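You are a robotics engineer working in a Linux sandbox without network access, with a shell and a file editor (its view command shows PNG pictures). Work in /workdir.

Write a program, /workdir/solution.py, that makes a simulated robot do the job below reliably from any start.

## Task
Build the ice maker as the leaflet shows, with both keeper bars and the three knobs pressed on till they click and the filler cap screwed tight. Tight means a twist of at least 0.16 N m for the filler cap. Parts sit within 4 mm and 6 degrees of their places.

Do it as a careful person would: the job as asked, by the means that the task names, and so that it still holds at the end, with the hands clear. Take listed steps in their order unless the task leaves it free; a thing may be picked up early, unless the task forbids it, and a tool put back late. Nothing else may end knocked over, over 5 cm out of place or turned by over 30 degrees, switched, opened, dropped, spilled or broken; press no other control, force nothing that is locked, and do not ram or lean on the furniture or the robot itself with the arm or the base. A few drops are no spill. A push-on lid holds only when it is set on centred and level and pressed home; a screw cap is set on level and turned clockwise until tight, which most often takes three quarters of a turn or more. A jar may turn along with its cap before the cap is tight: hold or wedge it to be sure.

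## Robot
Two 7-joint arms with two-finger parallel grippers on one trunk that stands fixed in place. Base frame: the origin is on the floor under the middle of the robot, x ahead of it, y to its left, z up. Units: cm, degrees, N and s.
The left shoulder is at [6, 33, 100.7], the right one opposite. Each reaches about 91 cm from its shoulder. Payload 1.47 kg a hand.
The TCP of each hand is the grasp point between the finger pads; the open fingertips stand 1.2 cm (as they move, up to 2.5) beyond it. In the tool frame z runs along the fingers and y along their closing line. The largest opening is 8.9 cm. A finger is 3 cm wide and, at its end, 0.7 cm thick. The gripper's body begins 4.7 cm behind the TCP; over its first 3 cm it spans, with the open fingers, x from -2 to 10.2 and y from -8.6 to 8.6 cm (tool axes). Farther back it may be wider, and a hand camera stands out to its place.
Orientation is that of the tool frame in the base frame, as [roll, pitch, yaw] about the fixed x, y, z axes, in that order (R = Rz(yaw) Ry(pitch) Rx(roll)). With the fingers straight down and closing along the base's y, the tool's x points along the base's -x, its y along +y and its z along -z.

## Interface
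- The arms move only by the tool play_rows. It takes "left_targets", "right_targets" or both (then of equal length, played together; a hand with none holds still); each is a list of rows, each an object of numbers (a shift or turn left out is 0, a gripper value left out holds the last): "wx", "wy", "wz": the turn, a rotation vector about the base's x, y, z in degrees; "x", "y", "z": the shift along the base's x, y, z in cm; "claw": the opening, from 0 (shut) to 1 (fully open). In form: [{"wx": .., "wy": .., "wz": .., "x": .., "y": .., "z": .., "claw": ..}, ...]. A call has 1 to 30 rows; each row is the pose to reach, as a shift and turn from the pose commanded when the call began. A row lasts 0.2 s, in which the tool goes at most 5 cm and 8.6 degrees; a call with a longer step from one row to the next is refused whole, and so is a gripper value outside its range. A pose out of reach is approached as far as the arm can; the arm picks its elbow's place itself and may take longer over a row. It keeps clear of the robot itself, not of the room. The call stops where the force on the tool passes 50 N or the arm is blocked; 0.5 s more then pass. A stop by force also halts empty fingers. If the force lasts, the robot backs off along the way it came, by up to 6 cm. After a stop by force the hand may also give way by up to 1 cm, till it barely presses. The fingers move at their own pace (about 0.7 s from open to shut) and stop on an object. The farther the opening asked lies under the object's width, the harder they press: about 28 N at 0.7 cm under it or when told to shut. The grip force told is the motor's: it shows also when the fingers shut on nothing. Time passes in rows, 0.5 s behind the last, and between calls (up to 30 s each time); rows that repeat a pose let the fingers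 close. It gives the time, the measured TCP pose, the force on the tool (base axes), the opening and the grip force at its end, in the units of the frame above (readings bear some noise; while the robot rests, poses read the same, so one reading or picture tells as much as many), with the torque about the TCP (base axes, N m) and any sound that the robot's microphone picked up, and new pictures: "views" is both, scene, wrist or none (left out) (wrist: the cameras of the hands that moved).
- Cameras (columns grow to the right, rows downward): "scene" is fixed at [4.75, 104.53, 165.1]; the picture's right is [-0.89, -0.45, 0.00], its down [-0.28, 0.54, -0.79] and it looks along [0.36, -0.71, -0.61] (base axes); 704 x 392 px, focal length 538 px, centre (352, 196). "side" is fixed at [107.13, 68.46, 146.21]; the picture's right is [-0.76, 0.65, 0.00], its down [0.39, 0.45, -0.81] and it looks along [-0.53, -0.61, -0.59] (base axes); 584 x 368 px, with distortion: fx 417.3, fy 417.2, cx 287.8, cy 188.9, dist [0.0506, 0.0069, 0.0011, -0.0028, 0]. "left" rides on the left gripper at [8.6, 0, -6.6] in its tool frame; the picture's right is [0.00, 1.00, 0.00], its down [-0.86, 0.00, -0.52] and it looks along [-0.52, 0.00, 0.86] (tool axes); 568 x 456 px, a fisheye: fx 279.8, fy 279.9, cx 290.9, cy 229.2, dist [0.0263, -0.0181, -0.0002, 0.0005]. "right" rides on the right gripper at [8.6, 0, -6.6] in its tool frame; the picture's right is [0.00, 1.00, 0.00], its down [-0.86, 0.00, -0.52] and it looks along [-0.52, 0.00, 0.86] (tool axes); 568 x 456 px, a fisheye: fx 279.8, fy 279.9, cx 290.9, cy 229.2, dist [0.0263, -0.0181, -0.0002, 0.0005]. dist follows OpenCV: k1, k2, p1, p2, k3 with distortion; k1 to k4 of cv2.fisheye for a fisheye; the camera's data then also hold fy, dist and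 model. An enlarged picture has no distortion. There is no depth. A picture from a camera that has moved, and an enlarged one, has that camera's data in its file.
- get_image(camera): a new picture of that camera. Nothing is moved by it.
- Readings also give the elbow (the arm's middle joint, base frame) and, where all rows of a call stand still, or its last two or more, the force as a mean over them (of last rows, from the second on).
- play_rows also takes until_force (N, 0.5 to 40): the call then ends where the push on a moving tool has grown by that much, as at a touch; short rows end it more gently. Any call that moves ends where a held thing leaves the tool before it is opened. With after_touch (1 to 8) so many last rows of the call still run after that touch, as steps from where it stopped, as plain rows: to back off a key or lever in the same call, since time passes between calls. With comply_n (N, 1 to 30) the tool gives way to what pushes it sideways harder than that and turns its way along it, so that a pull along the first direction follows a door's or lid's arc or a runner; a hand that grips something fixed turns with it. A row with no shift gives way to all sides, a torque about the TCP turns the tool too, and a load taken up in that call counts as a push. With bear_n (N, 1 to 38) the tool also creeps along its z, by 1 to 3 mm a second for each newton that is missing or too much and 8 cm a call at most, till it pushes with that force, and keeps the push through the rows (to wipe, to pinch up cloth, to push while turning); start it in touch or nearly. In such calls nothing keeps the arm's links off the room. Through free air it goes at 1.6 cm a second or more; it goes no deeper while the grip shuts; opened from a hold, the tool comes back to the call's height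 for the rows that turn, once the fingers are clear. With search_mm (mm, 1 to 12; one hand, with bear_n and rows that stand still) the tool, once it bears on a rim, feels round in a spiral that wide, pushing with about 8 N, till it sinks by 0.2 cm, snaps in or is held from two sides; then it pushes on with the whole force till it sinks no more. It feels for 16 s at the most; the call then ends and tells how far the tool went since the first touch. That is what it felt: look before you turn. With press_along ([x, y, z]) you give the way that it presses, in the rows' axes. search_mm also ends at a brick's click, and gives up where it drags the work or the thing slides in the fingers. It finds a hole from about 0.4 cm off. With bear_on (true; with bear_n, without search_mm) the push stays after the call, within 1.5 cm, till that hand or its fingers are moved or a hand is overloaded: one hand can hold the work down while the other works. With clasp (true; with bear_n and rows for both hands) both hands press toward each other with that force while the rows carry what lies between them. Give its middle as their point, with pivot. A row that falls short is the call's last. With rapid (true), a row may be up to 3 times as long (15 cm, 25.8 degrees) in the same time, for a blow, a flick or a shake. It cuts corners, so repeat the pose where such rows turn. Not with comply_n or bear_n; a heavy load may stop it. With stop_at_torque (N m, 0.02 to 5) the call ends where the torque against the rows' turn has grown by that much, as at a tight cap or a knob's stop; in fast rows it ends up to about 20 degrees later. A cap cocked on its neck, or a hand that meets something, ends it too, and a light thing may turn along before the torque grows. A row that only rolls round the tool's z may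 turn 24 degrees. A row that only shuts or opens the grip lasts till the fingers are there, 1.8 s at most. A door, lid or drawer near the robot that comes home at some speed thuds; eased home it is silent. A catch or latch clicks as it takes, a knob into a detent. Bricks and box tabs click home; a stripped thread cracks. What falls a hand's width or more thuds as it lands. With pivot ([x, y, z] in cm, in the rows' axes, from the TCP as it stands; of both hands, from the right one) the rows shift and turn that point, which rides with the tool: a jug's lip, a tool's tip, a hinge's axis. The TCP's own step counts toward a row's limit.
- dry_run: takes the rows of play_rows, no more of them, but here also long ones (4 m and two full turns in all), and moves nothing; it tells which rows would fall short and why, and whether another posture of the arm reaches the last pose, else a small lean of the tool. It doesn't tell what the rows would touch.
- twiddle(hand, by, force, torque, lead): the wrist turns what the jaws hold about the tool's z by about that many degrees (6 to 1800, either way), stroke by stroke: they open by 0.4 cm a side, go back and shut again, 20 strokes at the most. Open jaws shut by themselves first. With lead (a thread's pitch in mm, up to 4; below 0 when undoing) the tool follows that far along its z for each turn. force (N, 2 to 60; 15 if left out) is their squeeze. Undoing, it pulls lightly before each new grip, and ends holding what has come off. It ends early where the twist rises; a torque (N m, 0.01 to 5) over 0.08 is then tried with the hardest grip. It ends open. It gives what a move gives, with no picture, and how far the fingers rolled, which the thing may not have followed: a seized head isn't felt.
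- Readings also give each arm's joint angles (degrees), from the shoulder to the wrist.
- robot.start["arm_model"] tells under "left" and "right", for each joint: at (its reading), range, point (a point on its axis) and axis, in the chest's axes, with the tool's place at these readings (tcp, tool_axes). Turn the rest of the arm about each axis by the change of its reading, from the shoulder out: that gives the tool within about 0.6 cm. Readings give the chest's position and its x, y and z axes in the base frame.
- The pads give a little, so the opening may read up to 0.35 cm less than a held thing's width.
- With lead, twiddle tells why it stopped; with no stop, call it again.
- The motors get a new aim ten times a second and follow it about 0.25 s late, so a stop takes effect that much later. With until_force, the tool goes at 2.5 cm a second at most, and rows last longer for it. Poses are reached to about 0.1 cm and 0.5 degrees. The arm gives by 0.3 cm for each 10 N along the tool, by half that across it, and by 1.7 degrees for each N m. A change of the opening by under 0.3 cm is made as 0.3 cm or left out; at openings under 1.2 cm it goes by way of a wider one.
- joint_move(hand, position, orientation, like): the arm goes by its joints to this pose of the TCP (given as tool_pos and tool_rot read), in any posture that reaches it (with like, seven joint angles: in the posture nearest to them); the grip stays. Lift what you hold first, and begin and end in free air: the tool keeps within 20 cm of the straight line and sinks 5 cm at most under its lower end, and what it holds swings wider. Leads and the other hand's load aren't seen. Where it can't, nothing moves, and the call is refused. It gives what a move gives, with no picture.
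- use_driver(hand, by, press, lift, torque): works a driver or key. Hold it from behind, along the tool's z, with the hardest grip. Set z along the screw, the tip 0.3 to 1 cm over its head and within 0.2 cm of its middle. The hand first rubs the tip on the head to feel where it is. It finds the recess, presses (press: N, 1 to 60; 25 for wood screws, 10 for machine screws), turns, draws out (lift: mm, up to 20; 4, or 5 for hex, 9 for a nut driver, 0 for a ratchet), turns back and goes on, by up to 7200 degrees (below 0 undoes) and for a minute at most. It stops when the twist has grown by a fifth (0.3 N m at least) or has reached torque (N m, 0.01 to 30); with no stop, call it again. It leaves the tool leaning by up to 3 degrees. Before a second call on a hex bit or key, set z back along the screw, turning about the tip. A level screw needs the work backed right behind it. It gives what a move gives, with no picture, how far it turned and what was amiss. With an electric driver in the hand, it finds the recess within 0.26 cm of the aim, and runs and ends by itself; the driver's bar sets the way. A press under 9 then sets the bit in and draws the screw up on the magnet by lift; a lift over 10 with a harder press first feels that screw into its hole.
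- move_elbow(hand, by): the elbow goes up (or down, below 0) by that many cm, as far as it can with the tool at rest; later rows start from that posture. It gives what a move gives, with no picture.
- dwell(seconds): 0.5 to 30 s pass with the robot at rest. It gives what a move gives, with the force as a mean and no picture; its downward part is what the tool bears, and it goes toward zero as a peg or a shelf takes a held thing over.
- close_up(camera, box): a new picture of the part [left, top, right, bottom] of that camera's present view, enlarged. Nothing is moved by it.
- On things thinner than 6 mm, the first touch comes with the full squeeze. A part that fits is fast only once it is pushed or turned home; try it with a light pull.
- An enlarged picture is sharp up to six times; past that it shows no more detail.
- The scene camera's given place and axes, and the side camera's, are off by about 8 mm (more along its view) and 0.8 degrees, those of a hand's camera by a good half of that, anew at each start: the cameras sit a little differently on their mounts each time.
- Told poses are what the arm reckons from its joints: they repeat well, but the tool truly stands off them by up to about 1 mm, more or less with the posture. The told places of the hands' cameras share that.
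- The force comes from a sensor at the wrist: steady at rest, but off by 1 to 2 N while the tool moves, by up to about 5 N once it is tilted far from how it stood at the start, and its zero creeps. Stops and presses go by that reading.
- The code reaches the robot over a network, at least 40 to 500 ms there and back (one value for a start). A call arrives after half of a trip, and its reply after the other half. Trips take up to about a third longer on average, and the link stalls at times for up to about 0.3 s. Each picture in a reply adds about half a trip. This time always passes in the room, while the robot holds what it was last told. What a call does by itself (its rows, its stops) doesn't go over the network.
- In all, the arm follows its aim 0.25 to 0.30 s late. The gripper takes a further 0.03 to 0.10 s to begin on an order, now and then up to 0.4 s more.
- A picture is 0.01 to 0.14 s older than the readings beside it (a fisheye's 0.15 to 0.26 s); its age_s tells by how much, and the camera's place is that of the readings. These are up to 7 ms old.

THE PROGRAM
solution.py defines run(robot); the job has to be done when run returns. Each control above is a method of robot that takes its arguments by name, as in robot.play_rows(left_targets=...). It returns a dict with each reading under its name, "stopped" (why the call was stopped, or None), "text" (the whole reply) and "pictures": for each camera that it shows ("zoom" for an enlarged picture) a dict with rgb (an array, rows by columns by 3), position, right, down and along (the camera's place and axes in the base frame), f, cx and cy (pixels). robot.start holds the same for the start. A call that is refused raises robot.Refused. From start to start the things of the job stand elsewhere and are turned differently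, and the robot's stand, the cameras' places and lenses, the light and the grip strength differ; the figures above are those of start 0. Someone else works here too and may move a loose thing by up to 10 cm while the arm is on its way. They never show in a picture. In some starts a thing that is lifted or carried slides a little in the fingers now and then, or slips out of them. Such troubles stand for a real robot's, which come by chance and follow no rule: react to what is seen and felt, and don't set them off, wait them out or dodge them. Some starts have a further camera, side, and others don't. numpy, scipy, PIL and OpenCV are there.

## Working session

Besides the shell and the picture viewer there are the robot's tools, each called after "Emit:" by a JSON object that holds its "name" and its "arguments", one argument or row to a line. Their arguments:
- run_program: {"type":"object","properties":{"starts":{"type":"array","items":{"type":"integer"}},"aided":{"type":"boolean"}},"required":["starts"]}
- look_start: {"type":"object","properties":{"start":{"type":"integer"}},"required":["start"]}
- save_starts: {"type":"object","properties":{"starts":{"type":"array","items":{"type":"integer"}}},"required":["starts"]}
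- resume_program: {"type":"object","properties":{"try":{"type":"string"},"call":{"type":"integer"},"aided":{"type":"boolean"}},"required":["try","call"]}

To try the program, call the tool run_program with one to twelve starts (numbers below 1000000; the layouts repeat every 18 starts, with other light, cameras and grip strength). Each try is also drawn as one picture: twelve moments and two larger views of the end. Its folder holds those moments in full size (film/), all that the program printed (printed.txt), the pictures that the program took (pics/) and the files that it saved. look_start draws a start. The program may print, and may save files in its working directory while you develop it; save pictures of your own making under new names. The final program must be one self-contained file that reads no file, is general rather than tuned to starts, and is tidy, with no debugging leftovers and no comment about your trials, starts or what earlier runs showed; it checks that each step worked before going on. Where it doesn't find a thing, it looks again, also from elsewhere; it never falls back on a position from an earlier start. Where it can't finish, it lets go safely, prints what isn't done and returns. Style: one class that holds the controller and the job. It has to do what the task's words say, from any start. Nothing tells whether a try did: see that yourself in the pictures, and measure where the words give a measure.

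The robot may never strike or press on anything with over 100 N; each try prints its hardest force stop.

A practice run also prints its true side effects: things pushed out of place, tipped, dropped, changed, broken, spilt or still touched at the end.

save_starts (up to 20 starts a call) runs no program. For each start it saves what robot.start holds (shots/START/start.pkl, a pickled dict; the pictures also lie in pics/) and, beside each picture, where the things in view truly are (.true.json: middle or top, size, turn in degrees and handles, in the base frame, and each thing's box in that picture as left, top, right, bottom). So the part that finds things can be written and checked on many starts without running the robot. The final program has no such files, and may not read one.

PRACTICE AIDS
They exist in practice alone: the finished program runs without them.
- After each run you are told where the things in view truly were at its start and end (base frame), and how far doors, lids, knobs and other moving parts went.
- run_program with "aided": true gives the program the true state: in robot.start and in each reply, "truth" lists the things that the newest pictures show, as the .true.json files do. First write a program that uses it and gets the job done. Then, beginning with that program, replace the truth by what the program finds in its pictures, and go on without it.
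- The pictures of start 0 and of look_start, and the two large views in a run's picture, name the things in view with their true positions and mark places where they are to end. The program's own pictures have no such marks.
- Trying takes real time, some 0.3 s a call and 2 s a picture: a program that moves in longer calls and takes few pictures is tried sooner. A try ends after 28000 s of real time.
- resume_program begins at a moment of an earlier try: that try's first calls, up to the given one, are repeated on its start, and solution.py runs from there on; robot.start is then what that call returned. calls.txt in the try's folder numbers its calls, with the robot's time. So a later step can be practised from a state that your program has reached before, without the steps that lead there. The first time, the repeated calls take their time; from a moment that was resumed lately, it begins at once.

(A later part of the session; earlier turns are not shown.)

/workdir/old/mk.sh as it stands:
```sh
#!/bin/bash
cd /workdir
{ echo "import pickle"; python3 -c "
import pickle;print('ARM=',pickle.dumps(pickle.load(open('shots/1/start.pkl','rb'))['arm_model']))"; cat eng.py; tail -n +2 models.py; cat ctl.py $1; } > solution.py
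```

View /workdir/v/a.png

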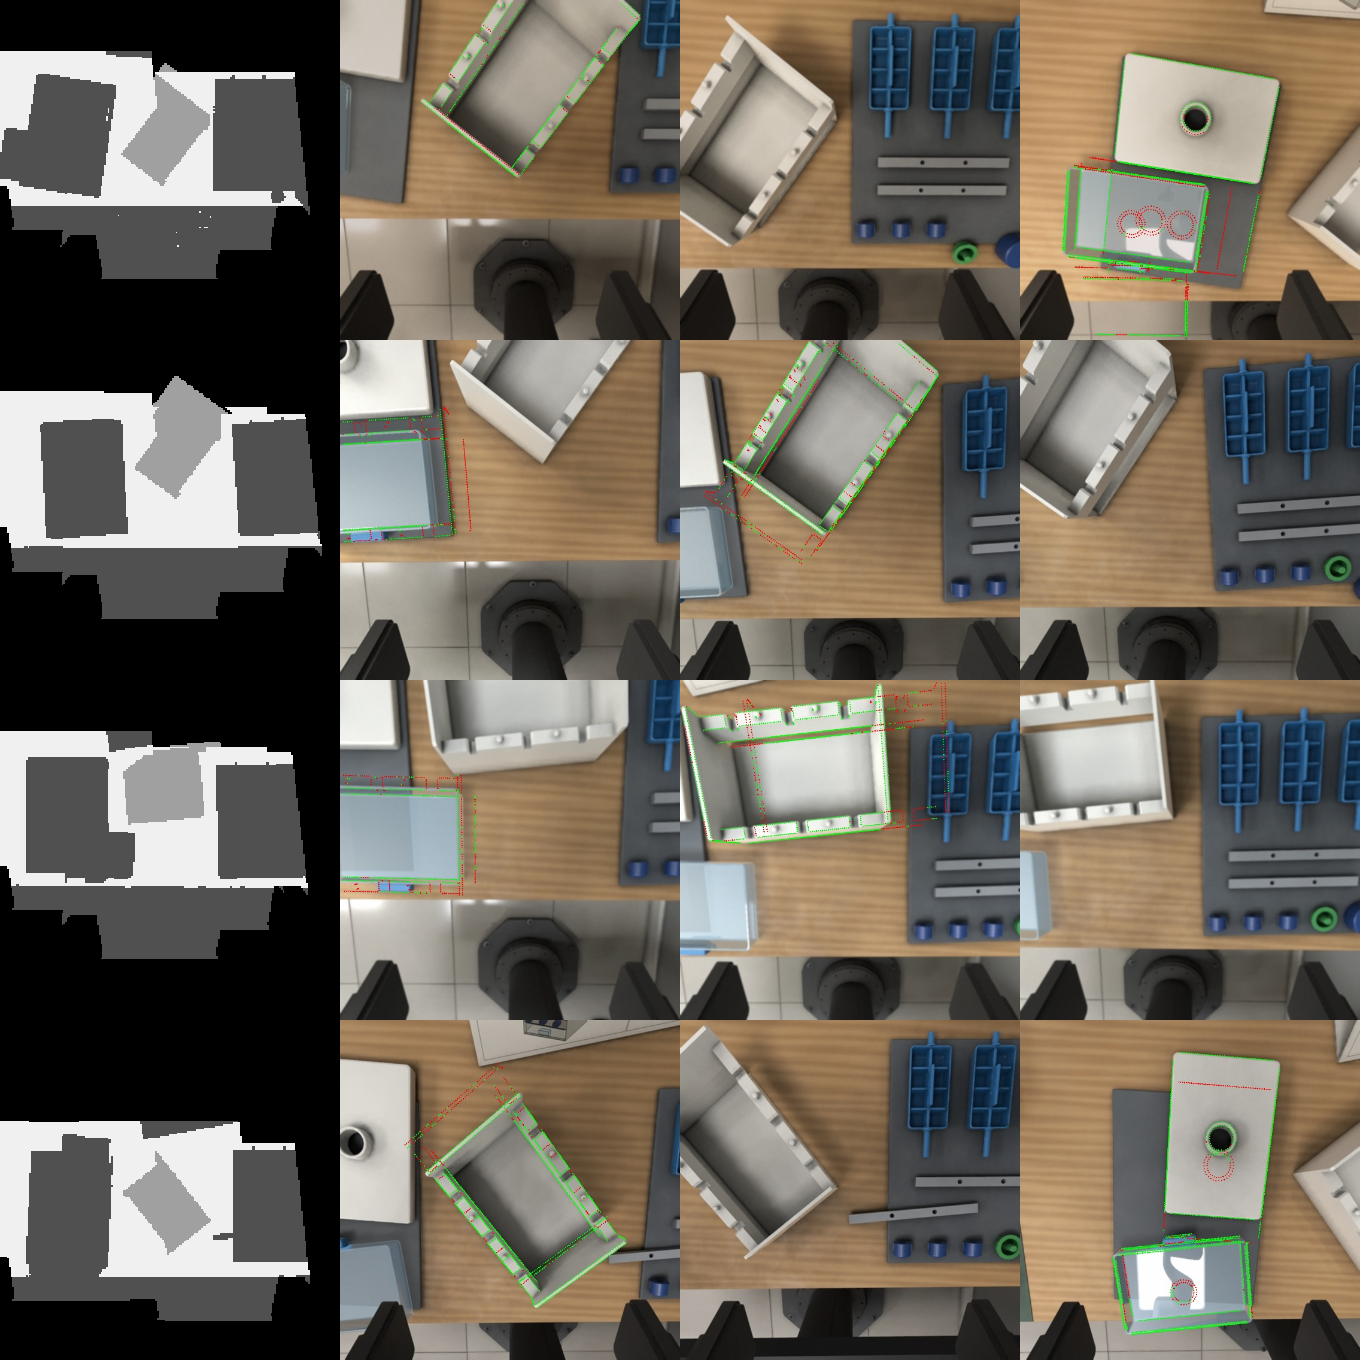

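```bash
cd /workdir && ls && wc -l p1_geometry.py p2_vision.py p3_job.py dbg.py && cat mk.sh && cat dbg.py
```

```text
clean.py
dbg.py
dev.py
fit1.pkl
geo.py
kin.py
mk.sh
old
p1_geometry.py
p2_vision.py
p3_job.py
pics
ref.py
runs
sheet.py
shots
show_truth.py
solution.py
start0
t1.py
t2.py
tl.py
v
  307 p1_geometry.py
  323 p2_vision.py
  866 p3_job.py
   91 dbg.py
 1587 total
#!/bin/bash
cd /workdir
cat p1_geometry.py p2_vision.py p3_job.py > clean.py
if [ "$1" = final ]; then cp clean.py solution.py; else cat clean.py dbg.py > solution.py; fi
python -c "import solution" && wc -l clean.py


# ======================= DEV ONLY =======================
import pickle, time, functools
LOG=[];PICS=[];CNT=[0]
NAMES={id(p.shape):p.name for p in (FRAME,DRAWER,TRAY,BAR,KNOB,COVER,STRAINER,CAP)}
def _r(a,n=2): return np.round(np.array(a,float),n).tolist()
def _overlay(view,items):
    im=view.image.clip(0,255).astype(np.uint8).copy()
    for sh,m,others in items:
        i=visible_edges(view,sh,m,others)
        if not len(i): continue
        P,T=outline(sh.edges[i],m,view.camera[:3,3]);sl=max(1.1,.04/pixel_size(view,m));n,d,w=nearest_edges(view,P,T,round(2*sl))
        for p,dd,ww in zip(project(view,P),d,w): cv2.circle(im,(int(p[0]*16),int(p[1]*16)),10,(0,255,0) if abs(dd)<sl and ww>.08 else (255,0,0),-1,cv2.LINE_8,4)
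    return im[...,::-1]
_fit=fit
def fit(view,shape,guess,spread,others=(),axes=None):
    f=_fit(view,shape,guess,spread,others,axes);name=NAMES.get(id(shape),'asm')
    if f:
        if not hasattr(view,'best'): view.best={}
        k=(name,tuple((f.pose[:2,3]//4).tolist())) if view.wide else name
        if k not in view.best or f.score>view.best[k][0].score: view.best[k]=(f,shape,others)
        if not view.wide and not QUIET[0]: _pf(name,f,guess,view)
    elif not view.wide and not QUIET[0]: print('    fit',name,'None')
    return f
QUIET=[0]
def _pf(name,f,guess,view):
    print('    fit#%d %s at %s %s moved %s %s a%.2f n%d t%.2f k%s s%.2f'%(view.n,name,_r(f.pose[:3,3]),_r(turn_of(f.pose),1),_r(f.pose[:3,3]-guess[:3,3]),_r(turn_of(f.pose@inv(guess)),1),f.agreement,f.count,f.tint,None if f.key is None else round(f.key,2),f.score))
_mv=make_view
def make_view(picture,tool,mount,opening):
    v=_mv(picture,tool,mount,opening);CNT[0]+=1;v.n=CNT[0];v.wide=False;v.pic=picture;v.mount=mount;PICS.append(v);return v
class Proxy:
    def __init__(s,robot): s.r=robot;s.start=robot.start;s.Refused=robot.Refused;s.truth=None;s.n=0
    def __getattr__(s,name):
        def call(**kw):
            s.n+=1
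            try: r=getattr(s.r,name)(**kw)
            except s.Refused as e:
                print('  REFUSED',name,str(e)[:300]);raise
            if name=='close_up': s.truth=r.get('truth');return r
            h=kw.get('hand') or ('left' if 'left_targets' in kw else 'right')
            extra=[l[:150] for l in r['text'].split('\n') if not l.startswith(('left_','right_','chest','t:')) and 'joints allow' not in l and 'stops so far' not in l]
            opt={k:v for k,v in kw.items() if k in('until_force','bear_n','search_mm','stop_at_torque')}
            print('   c%d %s %s %s %s F%s T%s w%.2f q%s e%s t%.0f %s %s'%(s.n,name[:5],h[0],_r(r[h+'_tool_pos']),_r(r[h+'_tool_rot'],1),_r(r[h+'_contact_force'],1),r[h+'_torque'],r[h+'_gripper_width'],[int(a) for a in r[h+'_joint angles']],[int(a) for a in r[h+'_elbow'][1:]],r['t'],opt or '',extra or '') if True else '')
            return r
        return call
J=IceMakerJob
def wrap(name,after=None,quiet=False):
    f=getattr(J,name)
    @functools.wraps(f)
    def g(self,*a,**k):
        if not quiet: print('>',name,*[x.name if hasattr(x,'name') else _r(x[:3,3],1)+[round(yaw_of(x))] if isinstance(x,np.ndarray) and x.shape==(4,4) else '' for x in a])
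        r=f(self,*a,**k)
        if after: after(self,r,*a)
        return r
    setattr(J,name,g)
for n in 'move_frame install aim examine find_frame put_back check_seat push_drawer_home recover'.split(): wrap(n)
def _ov(self,v,*a): v.wide=True
wrap('overview',_ov,True)
def _lk(self,v,*a):
    v.truth=self.robot.truth;v.hand=a[0];v.frame=self.frame;v.held=self.held and (self.held.part.name,self.held.pose.copy());v.built=[(p.name,s) for p,s in self.built]
    if v.truth and TRUTH: print('    truth#%d'%v.n,[(t['name'].split()[-1],t['centre'],t['yaw'],t['tilt']) for t in v.truth if 'centre' in t and norm(vec(*t['centre'])-np.mean(a[1],axis=0))<7 and 'board' not in t['name']])
wrap('look',_lk,True)
wrap('spot',lambda s,r,v,p,c: print('  spot#%d'%v.n,p.name,[(_r(t.pose[:3,3],1),round(yaw_of(t.pose)),round(float(t.score),2)) for t in r]),True)
wrap('calibrate',lambda s,r,h,a: print('  CAL',h,_r((inv(CAMERA_MOUNT)@s.mounts[h])[:3,3],3),_r(turn_of(inv(CAMERA_MOUNT)@s.mounts[h]),3),'frame',_r(s.frame[:3,3],3),round(yaw_of(s.frame),2)))
def _sv(s,r): print('  edge',s.edge,'wood',s.wood,'frame',_r(s.frame[:3,3]),yaw_of(s.frame));cv2.imwrite('map.png',(s.bare*160+s.seen*80).astype(np.uint8).T[::-1,::-1])
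wrap('survey',_sv)
wrap('faces_right',lambda s,r,v: print('  faces_right',r),True)
wrap('lower',lambda s,r,*a: print('  LOWER rest %.2f'%r,'rel',_r((inv(s.frame)@s.held_pose())[:3,3])),True)
wrap('press_home',lambda s,r,*a: print('  PRESS',r),True)
wrap('measure_held',lambda s,r,v: print('  HELD',_r(s.held.pose[:3,3]),_r(turn_of(s.held.pose),1)),True)
_me=J.measure
def _measure(self,view,part,guess,others=()):
    QUIET[0]=1;r=_me(self,view,part,guess,others);QUIET[0]=0
    if not view.wide:
        if r: _pf(part.name,r,guess,view)
        elif part.name in getattr(view,'best',{}): print('    REJECTED',end='');_pf(part.name,view.best[part.name][0],guess,view)
    return r
J.measure=_measure
_ls=least_squares
def least_squares(*a,**k):
    r=_ls(*a,**k);print('  cal cost %.1f'%r.cost);return r
TRUTH=True
def run(robot):
    t=time.time();job=J(Proxy(robot))
    try: job.run()
    finally:
        for v in PICS:
            cv2.imwrite('f%03d.jpg'%v.n,_overlay(v,[(sh,f.pose,o) for f,sh,o in getattr(v,'best',{}).values() if not v.wide or f.agreement>.5]),[1,92])
        pickle.dump([dict(n=v.n,pic=dict(v.pic,rgb=cv2.imencode('.png',v.pic['rgb'])[1]),tool=v.tool,mount=v.mount,opening=v.opening,truth=v.truth,hand=v.hand,frame=v.frame,held=v.held,built=v.built,best={k:f.pose for k,(f,_,_) in getattr(v,'best',{}).items()}) for v in PICS],open('views.pkl','wb'))
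        print('real %.0f s, cpu %.0f s, pictures %d, calls %d'%(time.time()-t,time.process_time(),CNT[0],job.robot.n))
```

```bash
cd /workdir && sed -n 1,420p p3_job.py
```

```text
# ---------------------------------------------------------------------------- the parts

def grips(place, headings, width, leans=(0, 12, 24)):
    """Tool poses in a part's axes. A lean adds reach and leaves the fingertips where they are."""
    tip = fingertip(width)
    return [downward(vec(*place) + Z * (1.5 * np.sin(np.radians(lean)) - tip), heading, lean)
            @ pose(-tip * Z) for lean in leans for heading in headings]


def part(name, shape, hand, grips, opening, width, twins=(0,), base=0, aim=(0, 0, 7), back=0):
    """`opening` and `width` are the jaws' before and in the grip, `twins` the yaws at which the
    part is the same, `base` its origin's height over what it lies on. It is aimed from `aim` off
    its seat, and `back` farther from the camera, so that both show."""
    places = shape.edges[:, :3]
    size = np.ptp(places, axis=0)
    is_round, is_long = len(twins) > 2, size.max() > 10
    step = 360 if is_round else 3 if is_long else 15
    return Record(name=name, shape=shape, hand=hand, grips=grips, opening=opening, width=width,
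                  twins=twins, base=base, aim=vec(*aim), back=back, is_round=is_round,
                  is_long=is_long, apart=max(2.5, 0.8 * size[:2].min()),
                  yaws=range(0, 360 // len(twins), step))


ANY_YAW = range(0, 360, 30)
FRAME = part("frame", frame_model(), "left",
             grips((0, 6.3, 8.7), (0, 180), 1.4) + grips((0, -6.3, 8.7), (0, 180), 1.4),
             4.5, 1.4)
DRAWER = part("drawer", drawer_model(), "left", grips((0, -7.15, 3.6), (0, 180), 1.7, (0, 12)),
              4.0, 1.68, aim=(0, -15.4, 0.9))
TRAY = part("tray", tray_model(), "right", grips((0, 0, 4.8), (270, 90), 0.4),
            2.5, 0.4, aim=(0, 0, 6), back=2)
BAR = part("keeper bar", bar_model(), "right", grips((0, 0, 2.75), (180,), 1.4),
           2.8, 1.4, (0, 180), aim=(0, 0, 3.6))
KNOB = part("knob", knob_model(), "right", grips((0, -0.4, 1.55), (270,), 2.7, (0,)),
            4.2, 2.68, base=1.39, aim=(0, -3.6, 0))
COVER = part("cover", cover_model(), "left", grips((0, 0, 4.5), (270, 90), 4.2),
             6.5, 4.2, (0, 180), back=6)
STRAINER = part("strainer", strainer_model(), "right", grips((0, 0, 4.3), (210,), 1.0, (0,)),
                3.0, 1.0, ANY_YAW, back=4)
CAP = part("filler cap", cap_model(), "right", grips((0, 0, 2.9), (280,), 4.9, (0,)),
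           7.5, 4.92, ANY_YAW, back=4)

COLUMNS = (6.6, 0, -6.6)
SEATS = {  # in the frame's axes
    DRAWER.name: [pose((0, 0, 0.5))],
    TRAY.name: [pose((x, 0, 6.55)) for x in COLUMNS],
    BAR.name: [pose((0, y, 9.2)) for y in (6.3, -6.3)],
    KNOB.name: [pose((x, -8.7, 8.33)) for x in COLUMNS],
    COVER.name: [pose((0, 0, 10.2))],
    STRAINER.name: [pose((0, 0, 12.68))],
    CAP.name: [pose((0, 0, 13.15))],
}
FRAME_BULK = [box(-10.6, 10.6, -9.8, 7, 0, 12)]
TABLE_HEIGHT = 74.0
BOARD = 0.8  # thickness of the boards that the parts come on
PRESS_FORCES = (32, 40)
CAP_TORQUE = 0.25  # N m, with a margin over what counts as tight
CELL = 0.5  # of the map of the table

ARMS = {  # `swivel` keeps the elbow up and off the wall; `posture` starts the search for joints
    "left": Record(shoulder=vec(6, 33, 0), swivel=15, posture=(-50, 15, 50, 110, -10, 70, 0),
                   park=downward((42, 42, 104), 180)),
    "right": Record(shoulder=vec(6, -33, 0), swivel=28, posture=(-100, -28, 110, 110, 28, 65, 0),
                    park=downward((42, -30, 104), 180)),
}


def rectangle(x0, x1, y0, y1):
    """Points about a centimetre apart that fill a rectangle on the table."""
    xs, ys = (np.linspace(a, b, round(b - a) + 1) for a, b in ((x0, x1), (y0, y1)))
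    return vec(*[(x, y, 0) for x in xs for y in ys])


def extent(part, m):
    return carried(m, part.shape.edges[:, :3])


def away_from_camera(tool):
    return -unit(tool[:3, 0] * (1, 1, 0))


# ---------------------------------------------------------------------------- the job

class IceMakerJob:
    """Drives the two arms through the steps of the leaflet."""

    def __init__(self, robot):
        self.robot = robot
        self.state = robot.start
        self.mounts = dict.fromkeys(ARMS, CAMERA_MOUNT)
        self.table = TABLE_HEIGHT
        self.wood = None  # the blueness below which a pixel shows the table
        self.grid = table_grid((55, 5), 50, self.table, CELL)
        self.seen = np.zeros(self.grid.shape[:2], bool)
        self.bare = self.seen.copy()
        self.edge = None  # x of the table's near edge
        self.frame = None
        self.built = []  # (part, seat)
        self.loose = []  # records of part, pose and score
        self.held = None  # record of part, pose in the tool, and where it was taken
        self.way_out = None  # (hand, tool pose) to go back to after a setback
        self.clicks = 0

    # ------------------------------------------------------------------------ kinematics

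    def tool(self, hand):
        m = pose(self.state[f"{hand}_tool_pos"])
        m[:3, :3] = Rotation.from_euler("xyz", self.state[f"{hand}_tool_rot"], True).as_matrix()
        return m

    def opening(self, hand):
        return self.state[f"{hand}_gripper_width"]

    def chain(self, hand, angles):
        """The joints' places and axes, and the tool's pose, at these joint angles."""
        arm = self.robot.start["arm_model"][hand]
        m, places, axes = pose(self.state["chest position"]), [], []
        for at, point, axis, angle in zip(arm["at"], arm["point"], arm["axis"], angles):
            places.append(carried(m, point))
            axes.append(m[:3, :3] @ axis)
            m = m @ pose(point, unit(vec(*axis)) * (angle - at)) @ pose(-vec(*point))
        tool = pose(arm["tcp"])
        tool[:3, :3] = np.transpose(arm["tool_axes"])
        return np.array(places), np.array(axes), m @ tool

    def joints_for(self, hand, goal):
        """Joint angles that reach a tool pose with some room to spare, or None."""
        angles = vec(*ARMS[hand].posture)
        for _ in range(60):
            places, axes, tool = self.chain(hand, angles)
            turn = turn_of(goal @ inv(tool))
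            if abs(turn @ axes[6]) > 20:
                angles[6] += turn @ axes[6]
                continue
            miss = np.r_[goal[:3, 3] - tool[:3, 3], 30 * np.radians(turn),
                         10 * (np.radians(ARMS[hand].swivel) - swivel(places))]
            if abs(miss).max() < 0.05:
                return self.best_branch(hand, angles)
            nudged = [places + 1e-4 * np.cross(axis, places - place) * (np.arange(7) > j)[:, None]
                      for j, (place, axis) in enumerate(zip(places, axes))]
            jacobian = np.r_[np.cross(axes, tool[:3, 3] - places).T, 30 * axes.T,
                             [[1e5 * (swivel(p) - swivel(places)) for p in nudged]]]
            step = np.degrees(np.linalg.solve(jacobian.T @ jacobian + 0.5 * np.eye(7),
                                              jacobian.T @ miss))
            angles += step * min(1, 15 / abs(step).max())
        return None

    def best_branch(self, hand, angles):
        """Of the two ways that the shoulder gives one posture, the one farther from its stops."""
        low, high = np.transpose(self.robot.start["arm_model"][hand]["range"])
        twin = angles * (1, -1, 1, 1, 1, 1, 1) + (180, 0, 180, 0, 0, 0, 0)
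        angles = min(((a + 180) % 360 - 180 for a in (angles, twin)), key=lambda a: norm(a[:3]))
        usable = (angles > low + 6).all() and (angles < high - 6).all() and angles[3] > 22
        return angles if usable else None

    def reaches(self, hand, *goals):
        return all(self.joints_for(hand, goal) is not None for goal in goals)

    def within_reach(self, hand, goal):
        """The pose, drawn toward the shoulder as far as needed, and the joint angles for it."""
        inward = unit((ARMS[hand].shoulder - goal[:3, 3]) * (1, 1, 0))
        for distance in range(0, 20, 2):
            angles = self.joints_for(hand, shifted(goal, inward * distance))
            if angles is not None:
                return shifted(goal, inward * distance), angles
        raise RuntimeError("out of reach")

    # ------------------------------------------------------------------------ motion

    def command(self, control, **arguments):
        """Has the robot act, keeps its readings and counts the clicks that it hears."""
        self.state = getattr(self.robot, control)(**arguments)
        self.clicks += any(line.startswith("heard") and ("snap" in line or "click" in line)
                           for line in self.state["text"].splitlines())

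    def move(self, hand, *goals, pace=3.0, spin=6.5, rest=1, opening=None, **options):
        """Goes straight through these tool poses; tells whether something stopped it.

        `pace` and `spin` are the longest shift and turn of a row; `rest` rows stand at the end.
        """
        path, last = [], self.tool(hand)
        for goal in goals:
            distance, angle = gap(last, goal)
            n = int(max(distance / pace, angle / spin)) + 1
            path += [between(last, goal, k / n) for k in range(1, n + 1)]
            last = goal
        path += [last] * rest
        while path:
            start, rows = self.tool(hand), []
            while path and len(rows) < 30 and gap(start, path[0])[1] < 170:
                m = path.pop(0)
                step = np.r_[m[:3, 3] - start[:3, 3], turn_of(m @ inv(start))]
                rows.append(dict(zip(("x", "y", "z", "wx", "wy", "wz"), step.tolist())))
            if opening is not None:
                rows[0]["claw"] = opening / FULL_OPENING
            self.command("play_rows", **{f"{hand}_targets": rows}, **options)
            if self.state["stopped"]:
                return True
            distance, angle = gap(self.tool(hand), m)
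            if (distance > 2 or angle > 5) and not options:
                raise RuntimeError("the arm fell short")
        return False

    def go(self, hand, *goals, **options):
        """A move that must arrive."""
        if self.move(hand, *goals, **options):
            raise RuntimeError(self.state["stopped"])

    def settle(self, hand, goal):
        for _ in range(3):
            distance, angle = gap(self.tool(hand), goal)
            if distance > 0.04 or angle > 0.25:
                self.go(hand, goal)

    def set_opening(self, hand, opening):
        self.command("play_rows", **{f"{hand}_targets": [{"claw": opening / FULL_OPENING}]})

    def fly(self, hand, goal, opening=None):
        """Takes the empty hand to a pose: straight if near, else through the free air above."""
        distance, angle = gap(self.tool(hand), goal)
        if distance > 8 or angle > 30:
            ceiling = self.table + 24
            if self.tool(hand)[2, 3] < ceiling - 1:
                start = self.tool(hand)
                self.move(hand, shifted(start, Z * min(6, ceiling - start[2, 3])),
                          self.within_reach(hand, raised_to(start, ceiling))[0], pace=4, rest=0)
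            above, angles = self.within_reach(hand, raised_to(goal, ceiling))
            orientation = Rotation.from_matrix(above[:3, :3]).as_euler("xyz", True)
            self.command("joint_move", hand=hand, position=above[:3, 3].tolist(),
                         orientation=orientation.tolist(), like=angles.tolist())
        self.go(hand, goal, pace=4, opening=opening)

    def park(self, hand):
        if gap(self.tool(hand), ARMS[hand].park)[0] > 2:
            self.fly(hand, ARMS[hand].park)

    # ------------------------------------------------------------------------ looking

    def look(self, hand, points, margin):
        """An enlarged picture from the hand's camera that takes in these points and a margin."""
        lens = self.robot.start["pictures"][hand]
        tool = self.tool(hand)
        rays = carried(inv(tool @ self.mounts[hand]), points)
        depths = np.maximum(rays[:, 2:], 3)
        low = np.maximum(((rays[:, :2] - margin) / depths).min(0), (-1.3, -1.3))
        high = np.minimum(((rays[:, :2] + margin) / depths).max(0), (1.3, 0.7))
        low, high = np.minimum(low, high - 0.35), np.maximum(high, low + 0.35)
        flat = np.dstack(np.meshgrid(*np.linspace(low, high, 5).T))
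        off_axis = norm(flat, axis=2, keepdims=True) + 1e-9
        pixels = (lens["cx"], lens["cy"]) + lens["f"] * flat * np.arctan(off_axis) / off_axis
        corners = vec(pixels[:, 0, 0].max(), pixels[0, :, 1].max(),
                      pixels[:, -1, 0].min(), pixels[-1, :, 1].min())
        corners = corners.clip(0, lens["rgb"].shape[1::-1] * 2)
        reply = self.robot.close_up(camera=hand, box=corners.astype(int).tolist())
        return make_view(reply["pictures"]["zoom"], tool, self.mounts[hand], self.opening(hand))

    def overview(self, hand, x, y, height=44):
        """A wide picture from above a place on the table."""
        self.park("left" if hand == "right" else "right")
        tool = downward((x, y, self.table + height), 180, 20) @ pose(-CAMERA_MOUNT[:3, 3])
        self.fly(hand, self.within_reach(hand, tool)[0], FULL_OPENING)
        return self.look(hand, [(x, y, self.table)], 0.62 * height)

    def hover(self, part, at, grasp):
        """A close picture of a part, from above the pose in which it is gripped."""
        self.fly(part.hand, shifted(grasp, 7 * Z + 3 * away_from_camera(grasp)), part.opening)
        return self.look(part.hand, extent(part, at), 2)

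    def assembly(self):
        """A model of what is built. Parts with play in their seats only hide the others."""
        firm = [(p.shape, seat) for p, seat in self.built if p is BAR or p is COVER]
        slack = [(p.shape, seat) for p, seat in self.built if p in (TRAY, KNOB, STRAINER, CAP)]
        return joined([(FRAME.shape, np.eye(4)), *firm], slack)

    def in_the_way(self):
        return [] if self.frame is None else [(self.assembly(), self.frame)]

    def measure(self, view, part, guess, others=()):
        """The best fit of a part that lies about at the guess, if it is a plausible one.

        It is taken to lie level, on the table or a board, unless another pose fits clearly better.
        """
        yaws = {KNOB.name: range(0, 360, 45), TRAY.name: (0, 180)}.get(part.name, (0,))
        turn, tilt = 15 if part is KNOB else 3, 3 if part.is_long else 10
        level = best_of(fit(view, part.shape, spun(levelled(guess), yaw),
                            (0.5, 0.5, 0.4, 0.2, 0.2, turn), others) for yaw in yaws)
        if level is None or part is FRAME:
            best = level
        else:
            height = self.table + part.base + BOARD * (level.pose[2, 3] - part.base
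                                                       > self.table + BOARD / 2)
            flat = fit(view, part.shape, levelled(level.pose, height),
                       (0.3, 0.3, 0.02, 0.1, 0.1, turn / 3), others)
            tilted = fit(view, part.shape, spun(guess, yaw_of(level.pose) - yaw_of(guess)),
                         (0.5, 0.5, 0.4, tilt, tilt, turn), others)
            best = favoured(flat, level, tilted)
        if best and best.agreement > 0.5 and (best.tint > 0.55 or part is DRAWER):
            return best
        return None

    def spot(self, view, part, count):
        """Records of the likeliest parts of a kind that lie anywhere in a picture."""
        height, width = view.image.shape[:2]
        ray = view.camera[:3, :3] @ np.r_[(vec(width, height) / 2 - view.centre) / view.f, 1]
        depth = (self.table - view.camera[2, 3]) / ray[2]
        centre, radius = view.camera[:3, 3] + ray * depth, min(36, 0.6 * depth * width / view.f)
        others = [] if part is FRAME else self.in_the_way()
        rest = pose(Z * (self.table + part.base + 0.6 * (part is not FRAME)))
        guesses = scan(view, part.shape, rest, centre, radius, part.yaws, count + 3)
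        fits = filter(None, (self.measure(view, part, guess, others) for guess in guesses))
        return distinct([Record(part=part, pose=found.pose, score=found.score) for found in fits],
                        part.apart)[:count]

    def missing(self, part):
        return len(SEATS[part.name]) - sum(p is part for p, _ in self.built)

    def take_note(self, view, part):
        """Adds what a picture shows of a kind of part to the list of loose things."""
        count = self.missing(part)
        known = [thing for thing in self.loose if thing.part is part]
        self.loose = [thing for thing in self.loose if thing.part is not part] \
            + distinct(known + self.spot(view, part, count), part.apart)[:count]

    def sweep(self, hand, near):
        """Wide pictures of the whole bench, beginning near a place."""
        yield self.overview(hand, *near[:2], height=32)
        ys = (-28, -12, 4) if hand == "right" else (6, 24, 42)
        places = [vec(self.edge + x, y) for x in (10, 26) for y in ys]
        for place in sorted(places, key=lambda place: norm(place - near[:2])):
            yield self.overview(hand, *place, height=36)

    def track(self, view, others=(), spread=0.5):
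        """Updates the frame's pose from a picture; tells whether it showed where expected."""
        found = fit(view, self.assembly(), self.frame, (spread, spread, 0.04, 0.1, 0.1, 4 * spread),
                    others)
        if not found or found.agreement < 0.55 or found.count < 60:
            return False
        self.frame = levelled(found.pose, self.table)
        return True

    def find_frame(self, hand):
        """Looks for the frame, with all that is in it, round its last place."""
        last = self.frame
        for view in self.sweep(hand, last[:3, 3]):
            yaws = yaw_of(last) + np.arange(-87, 90, 3)
            for self.frame in [last, *scan(view, self.assembly(), pose(Z * self.table),
                                           last[:2, 3], 25, yaws, 3)]:
                if self.track(view) and self.track(view):
                    return
        self.frame = last
        raise RuntimeError("the frame is not to be seen")

    def calibrate(self, hand, angles):
        """Finds how the camera sits on the hand, from views of the frame at these (heading, lean).

        This also gives the frame's pose and the table's height. Returns the views.
        """
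        shots = []
        for heading, lean in angles:
            target = carried(self.frame, 6 * Z)
            tool = downward(target, heading, lean) @ pose(-CAMERA_MOUNT[:3, 3])
            tool = shifted(tool, -26 * (tool @ CAMERA_MOUNT)[:3, 2])
            self.fly(hand, self.within_reach(hand, tool)[0], FULL_OPENING)
            view = self.look(hand, extent(FRAME, self.frame), 1.5)
            found = fit(view, FRAME.shape, self.frame, (0.7, 0.7, 0.6, 1, 1, 2))
            if found and found.agreement > 0.6:
                shots.append((view, found))
        if len(shots) < 3:
            raise RuntimeError("too few views of the frame")
        table_doubt = 0.3 if self.table == TABLE_HEIGHT else 0.03

        def misses(values):
            error, frame = pose(values[:3], values[3:6]), pose(values[6:9], Z * values[9])
            rows = [values[:6] / 0.5, [(values[8] - self.table) / table_doubt]]
            for view, found in shots:
                m = view.camera @ inv(error) @ inv(view.camera) @ frame
                miss = np.r_[m[:3, 3] - found.pose[:3, 3], turn_of(m @ inv(found.pose))]
                rows.append(np.linalg.cholesky(found.certainty).T @ miss)
            return np.concatenate(rows)

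        best = least_squares(misses, np.r_[np.zeros(6), self.frame[:3, 3], yaw_of(self.frame)])
        if best.cost > 40 * len(shots):
            raise RuntimeError("the views of the frame disagree")
        self.mounts[hand] = self.mounts[hand] @ pose(best.x[:3], best.x[3:6])
        self.frame, self.table = pose(best.x[6:9], Z * best.x[9]), best.x[8]
        return [view for view, _ in shots]

    # ------------------------------------------------------------------------ the table

    def shows_table(self, view, points):
        return blueness(sample(view.image, project(view, points)[None])[0]) < self.wood

    def chart(self, view):
        """Enters in the map where a picture shows bare table."""
        points = self.grid.reshape(-1, 3)
        seen = in_sight(view, points, [(FRAME.shape.solids, self.frame, 0.8)])
        bare = blueness(sample(view.image, project(view, self.grid))) < self.wood
        self.seen |= seen.reshape(bare.shape)
        self.bare |= seen.reshape(bare.shape) & bare

    def covered(self, m, hx, hy):
        """The cells of the map under a rectangle of these half sizes."""
        return (abs(carried(inv(m), self.grid)[..., :2]) < (hx, hy)).all(2)

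    def room_map(self, bare):
        """For each cell the distance to the nearest obstacle; below zero within one."""
        free = cv2.medianBlur((bare | (self.grid[..., 0] < self.edge + 1.5)).astype(np.uint8), 3)
        outside, inside = (cv2.distanceTransform(cells, cv2.DIST_L2, 3) for cells in (free, 1 - free))
        return CELL * (outside - inside)

    def room_at(self, room, points):
        cells = np.round((points[..., :2] - self.grid[0, 0, :2]) / CELL).astype(int)
        cells = cells.clip(0, len(room) - 1)
        return room[cells[..., 1], cells[..., 0]].min(-1)

    def free_place(self, yaw, wish, front):
        """A pose for the frame on bare table near a wished place, with room `front` cm ahead."""
        drawers = [self.covered(thing.pose, 11, 9) for thing in self.loose if thing.part is DRAWER]
        taken = np.any([np.zeros_like(self.bare), *drawers], axis=0)
        now, later = self.room_map(self.bare & ~taken), self.room_map(self.bare | taken)
```

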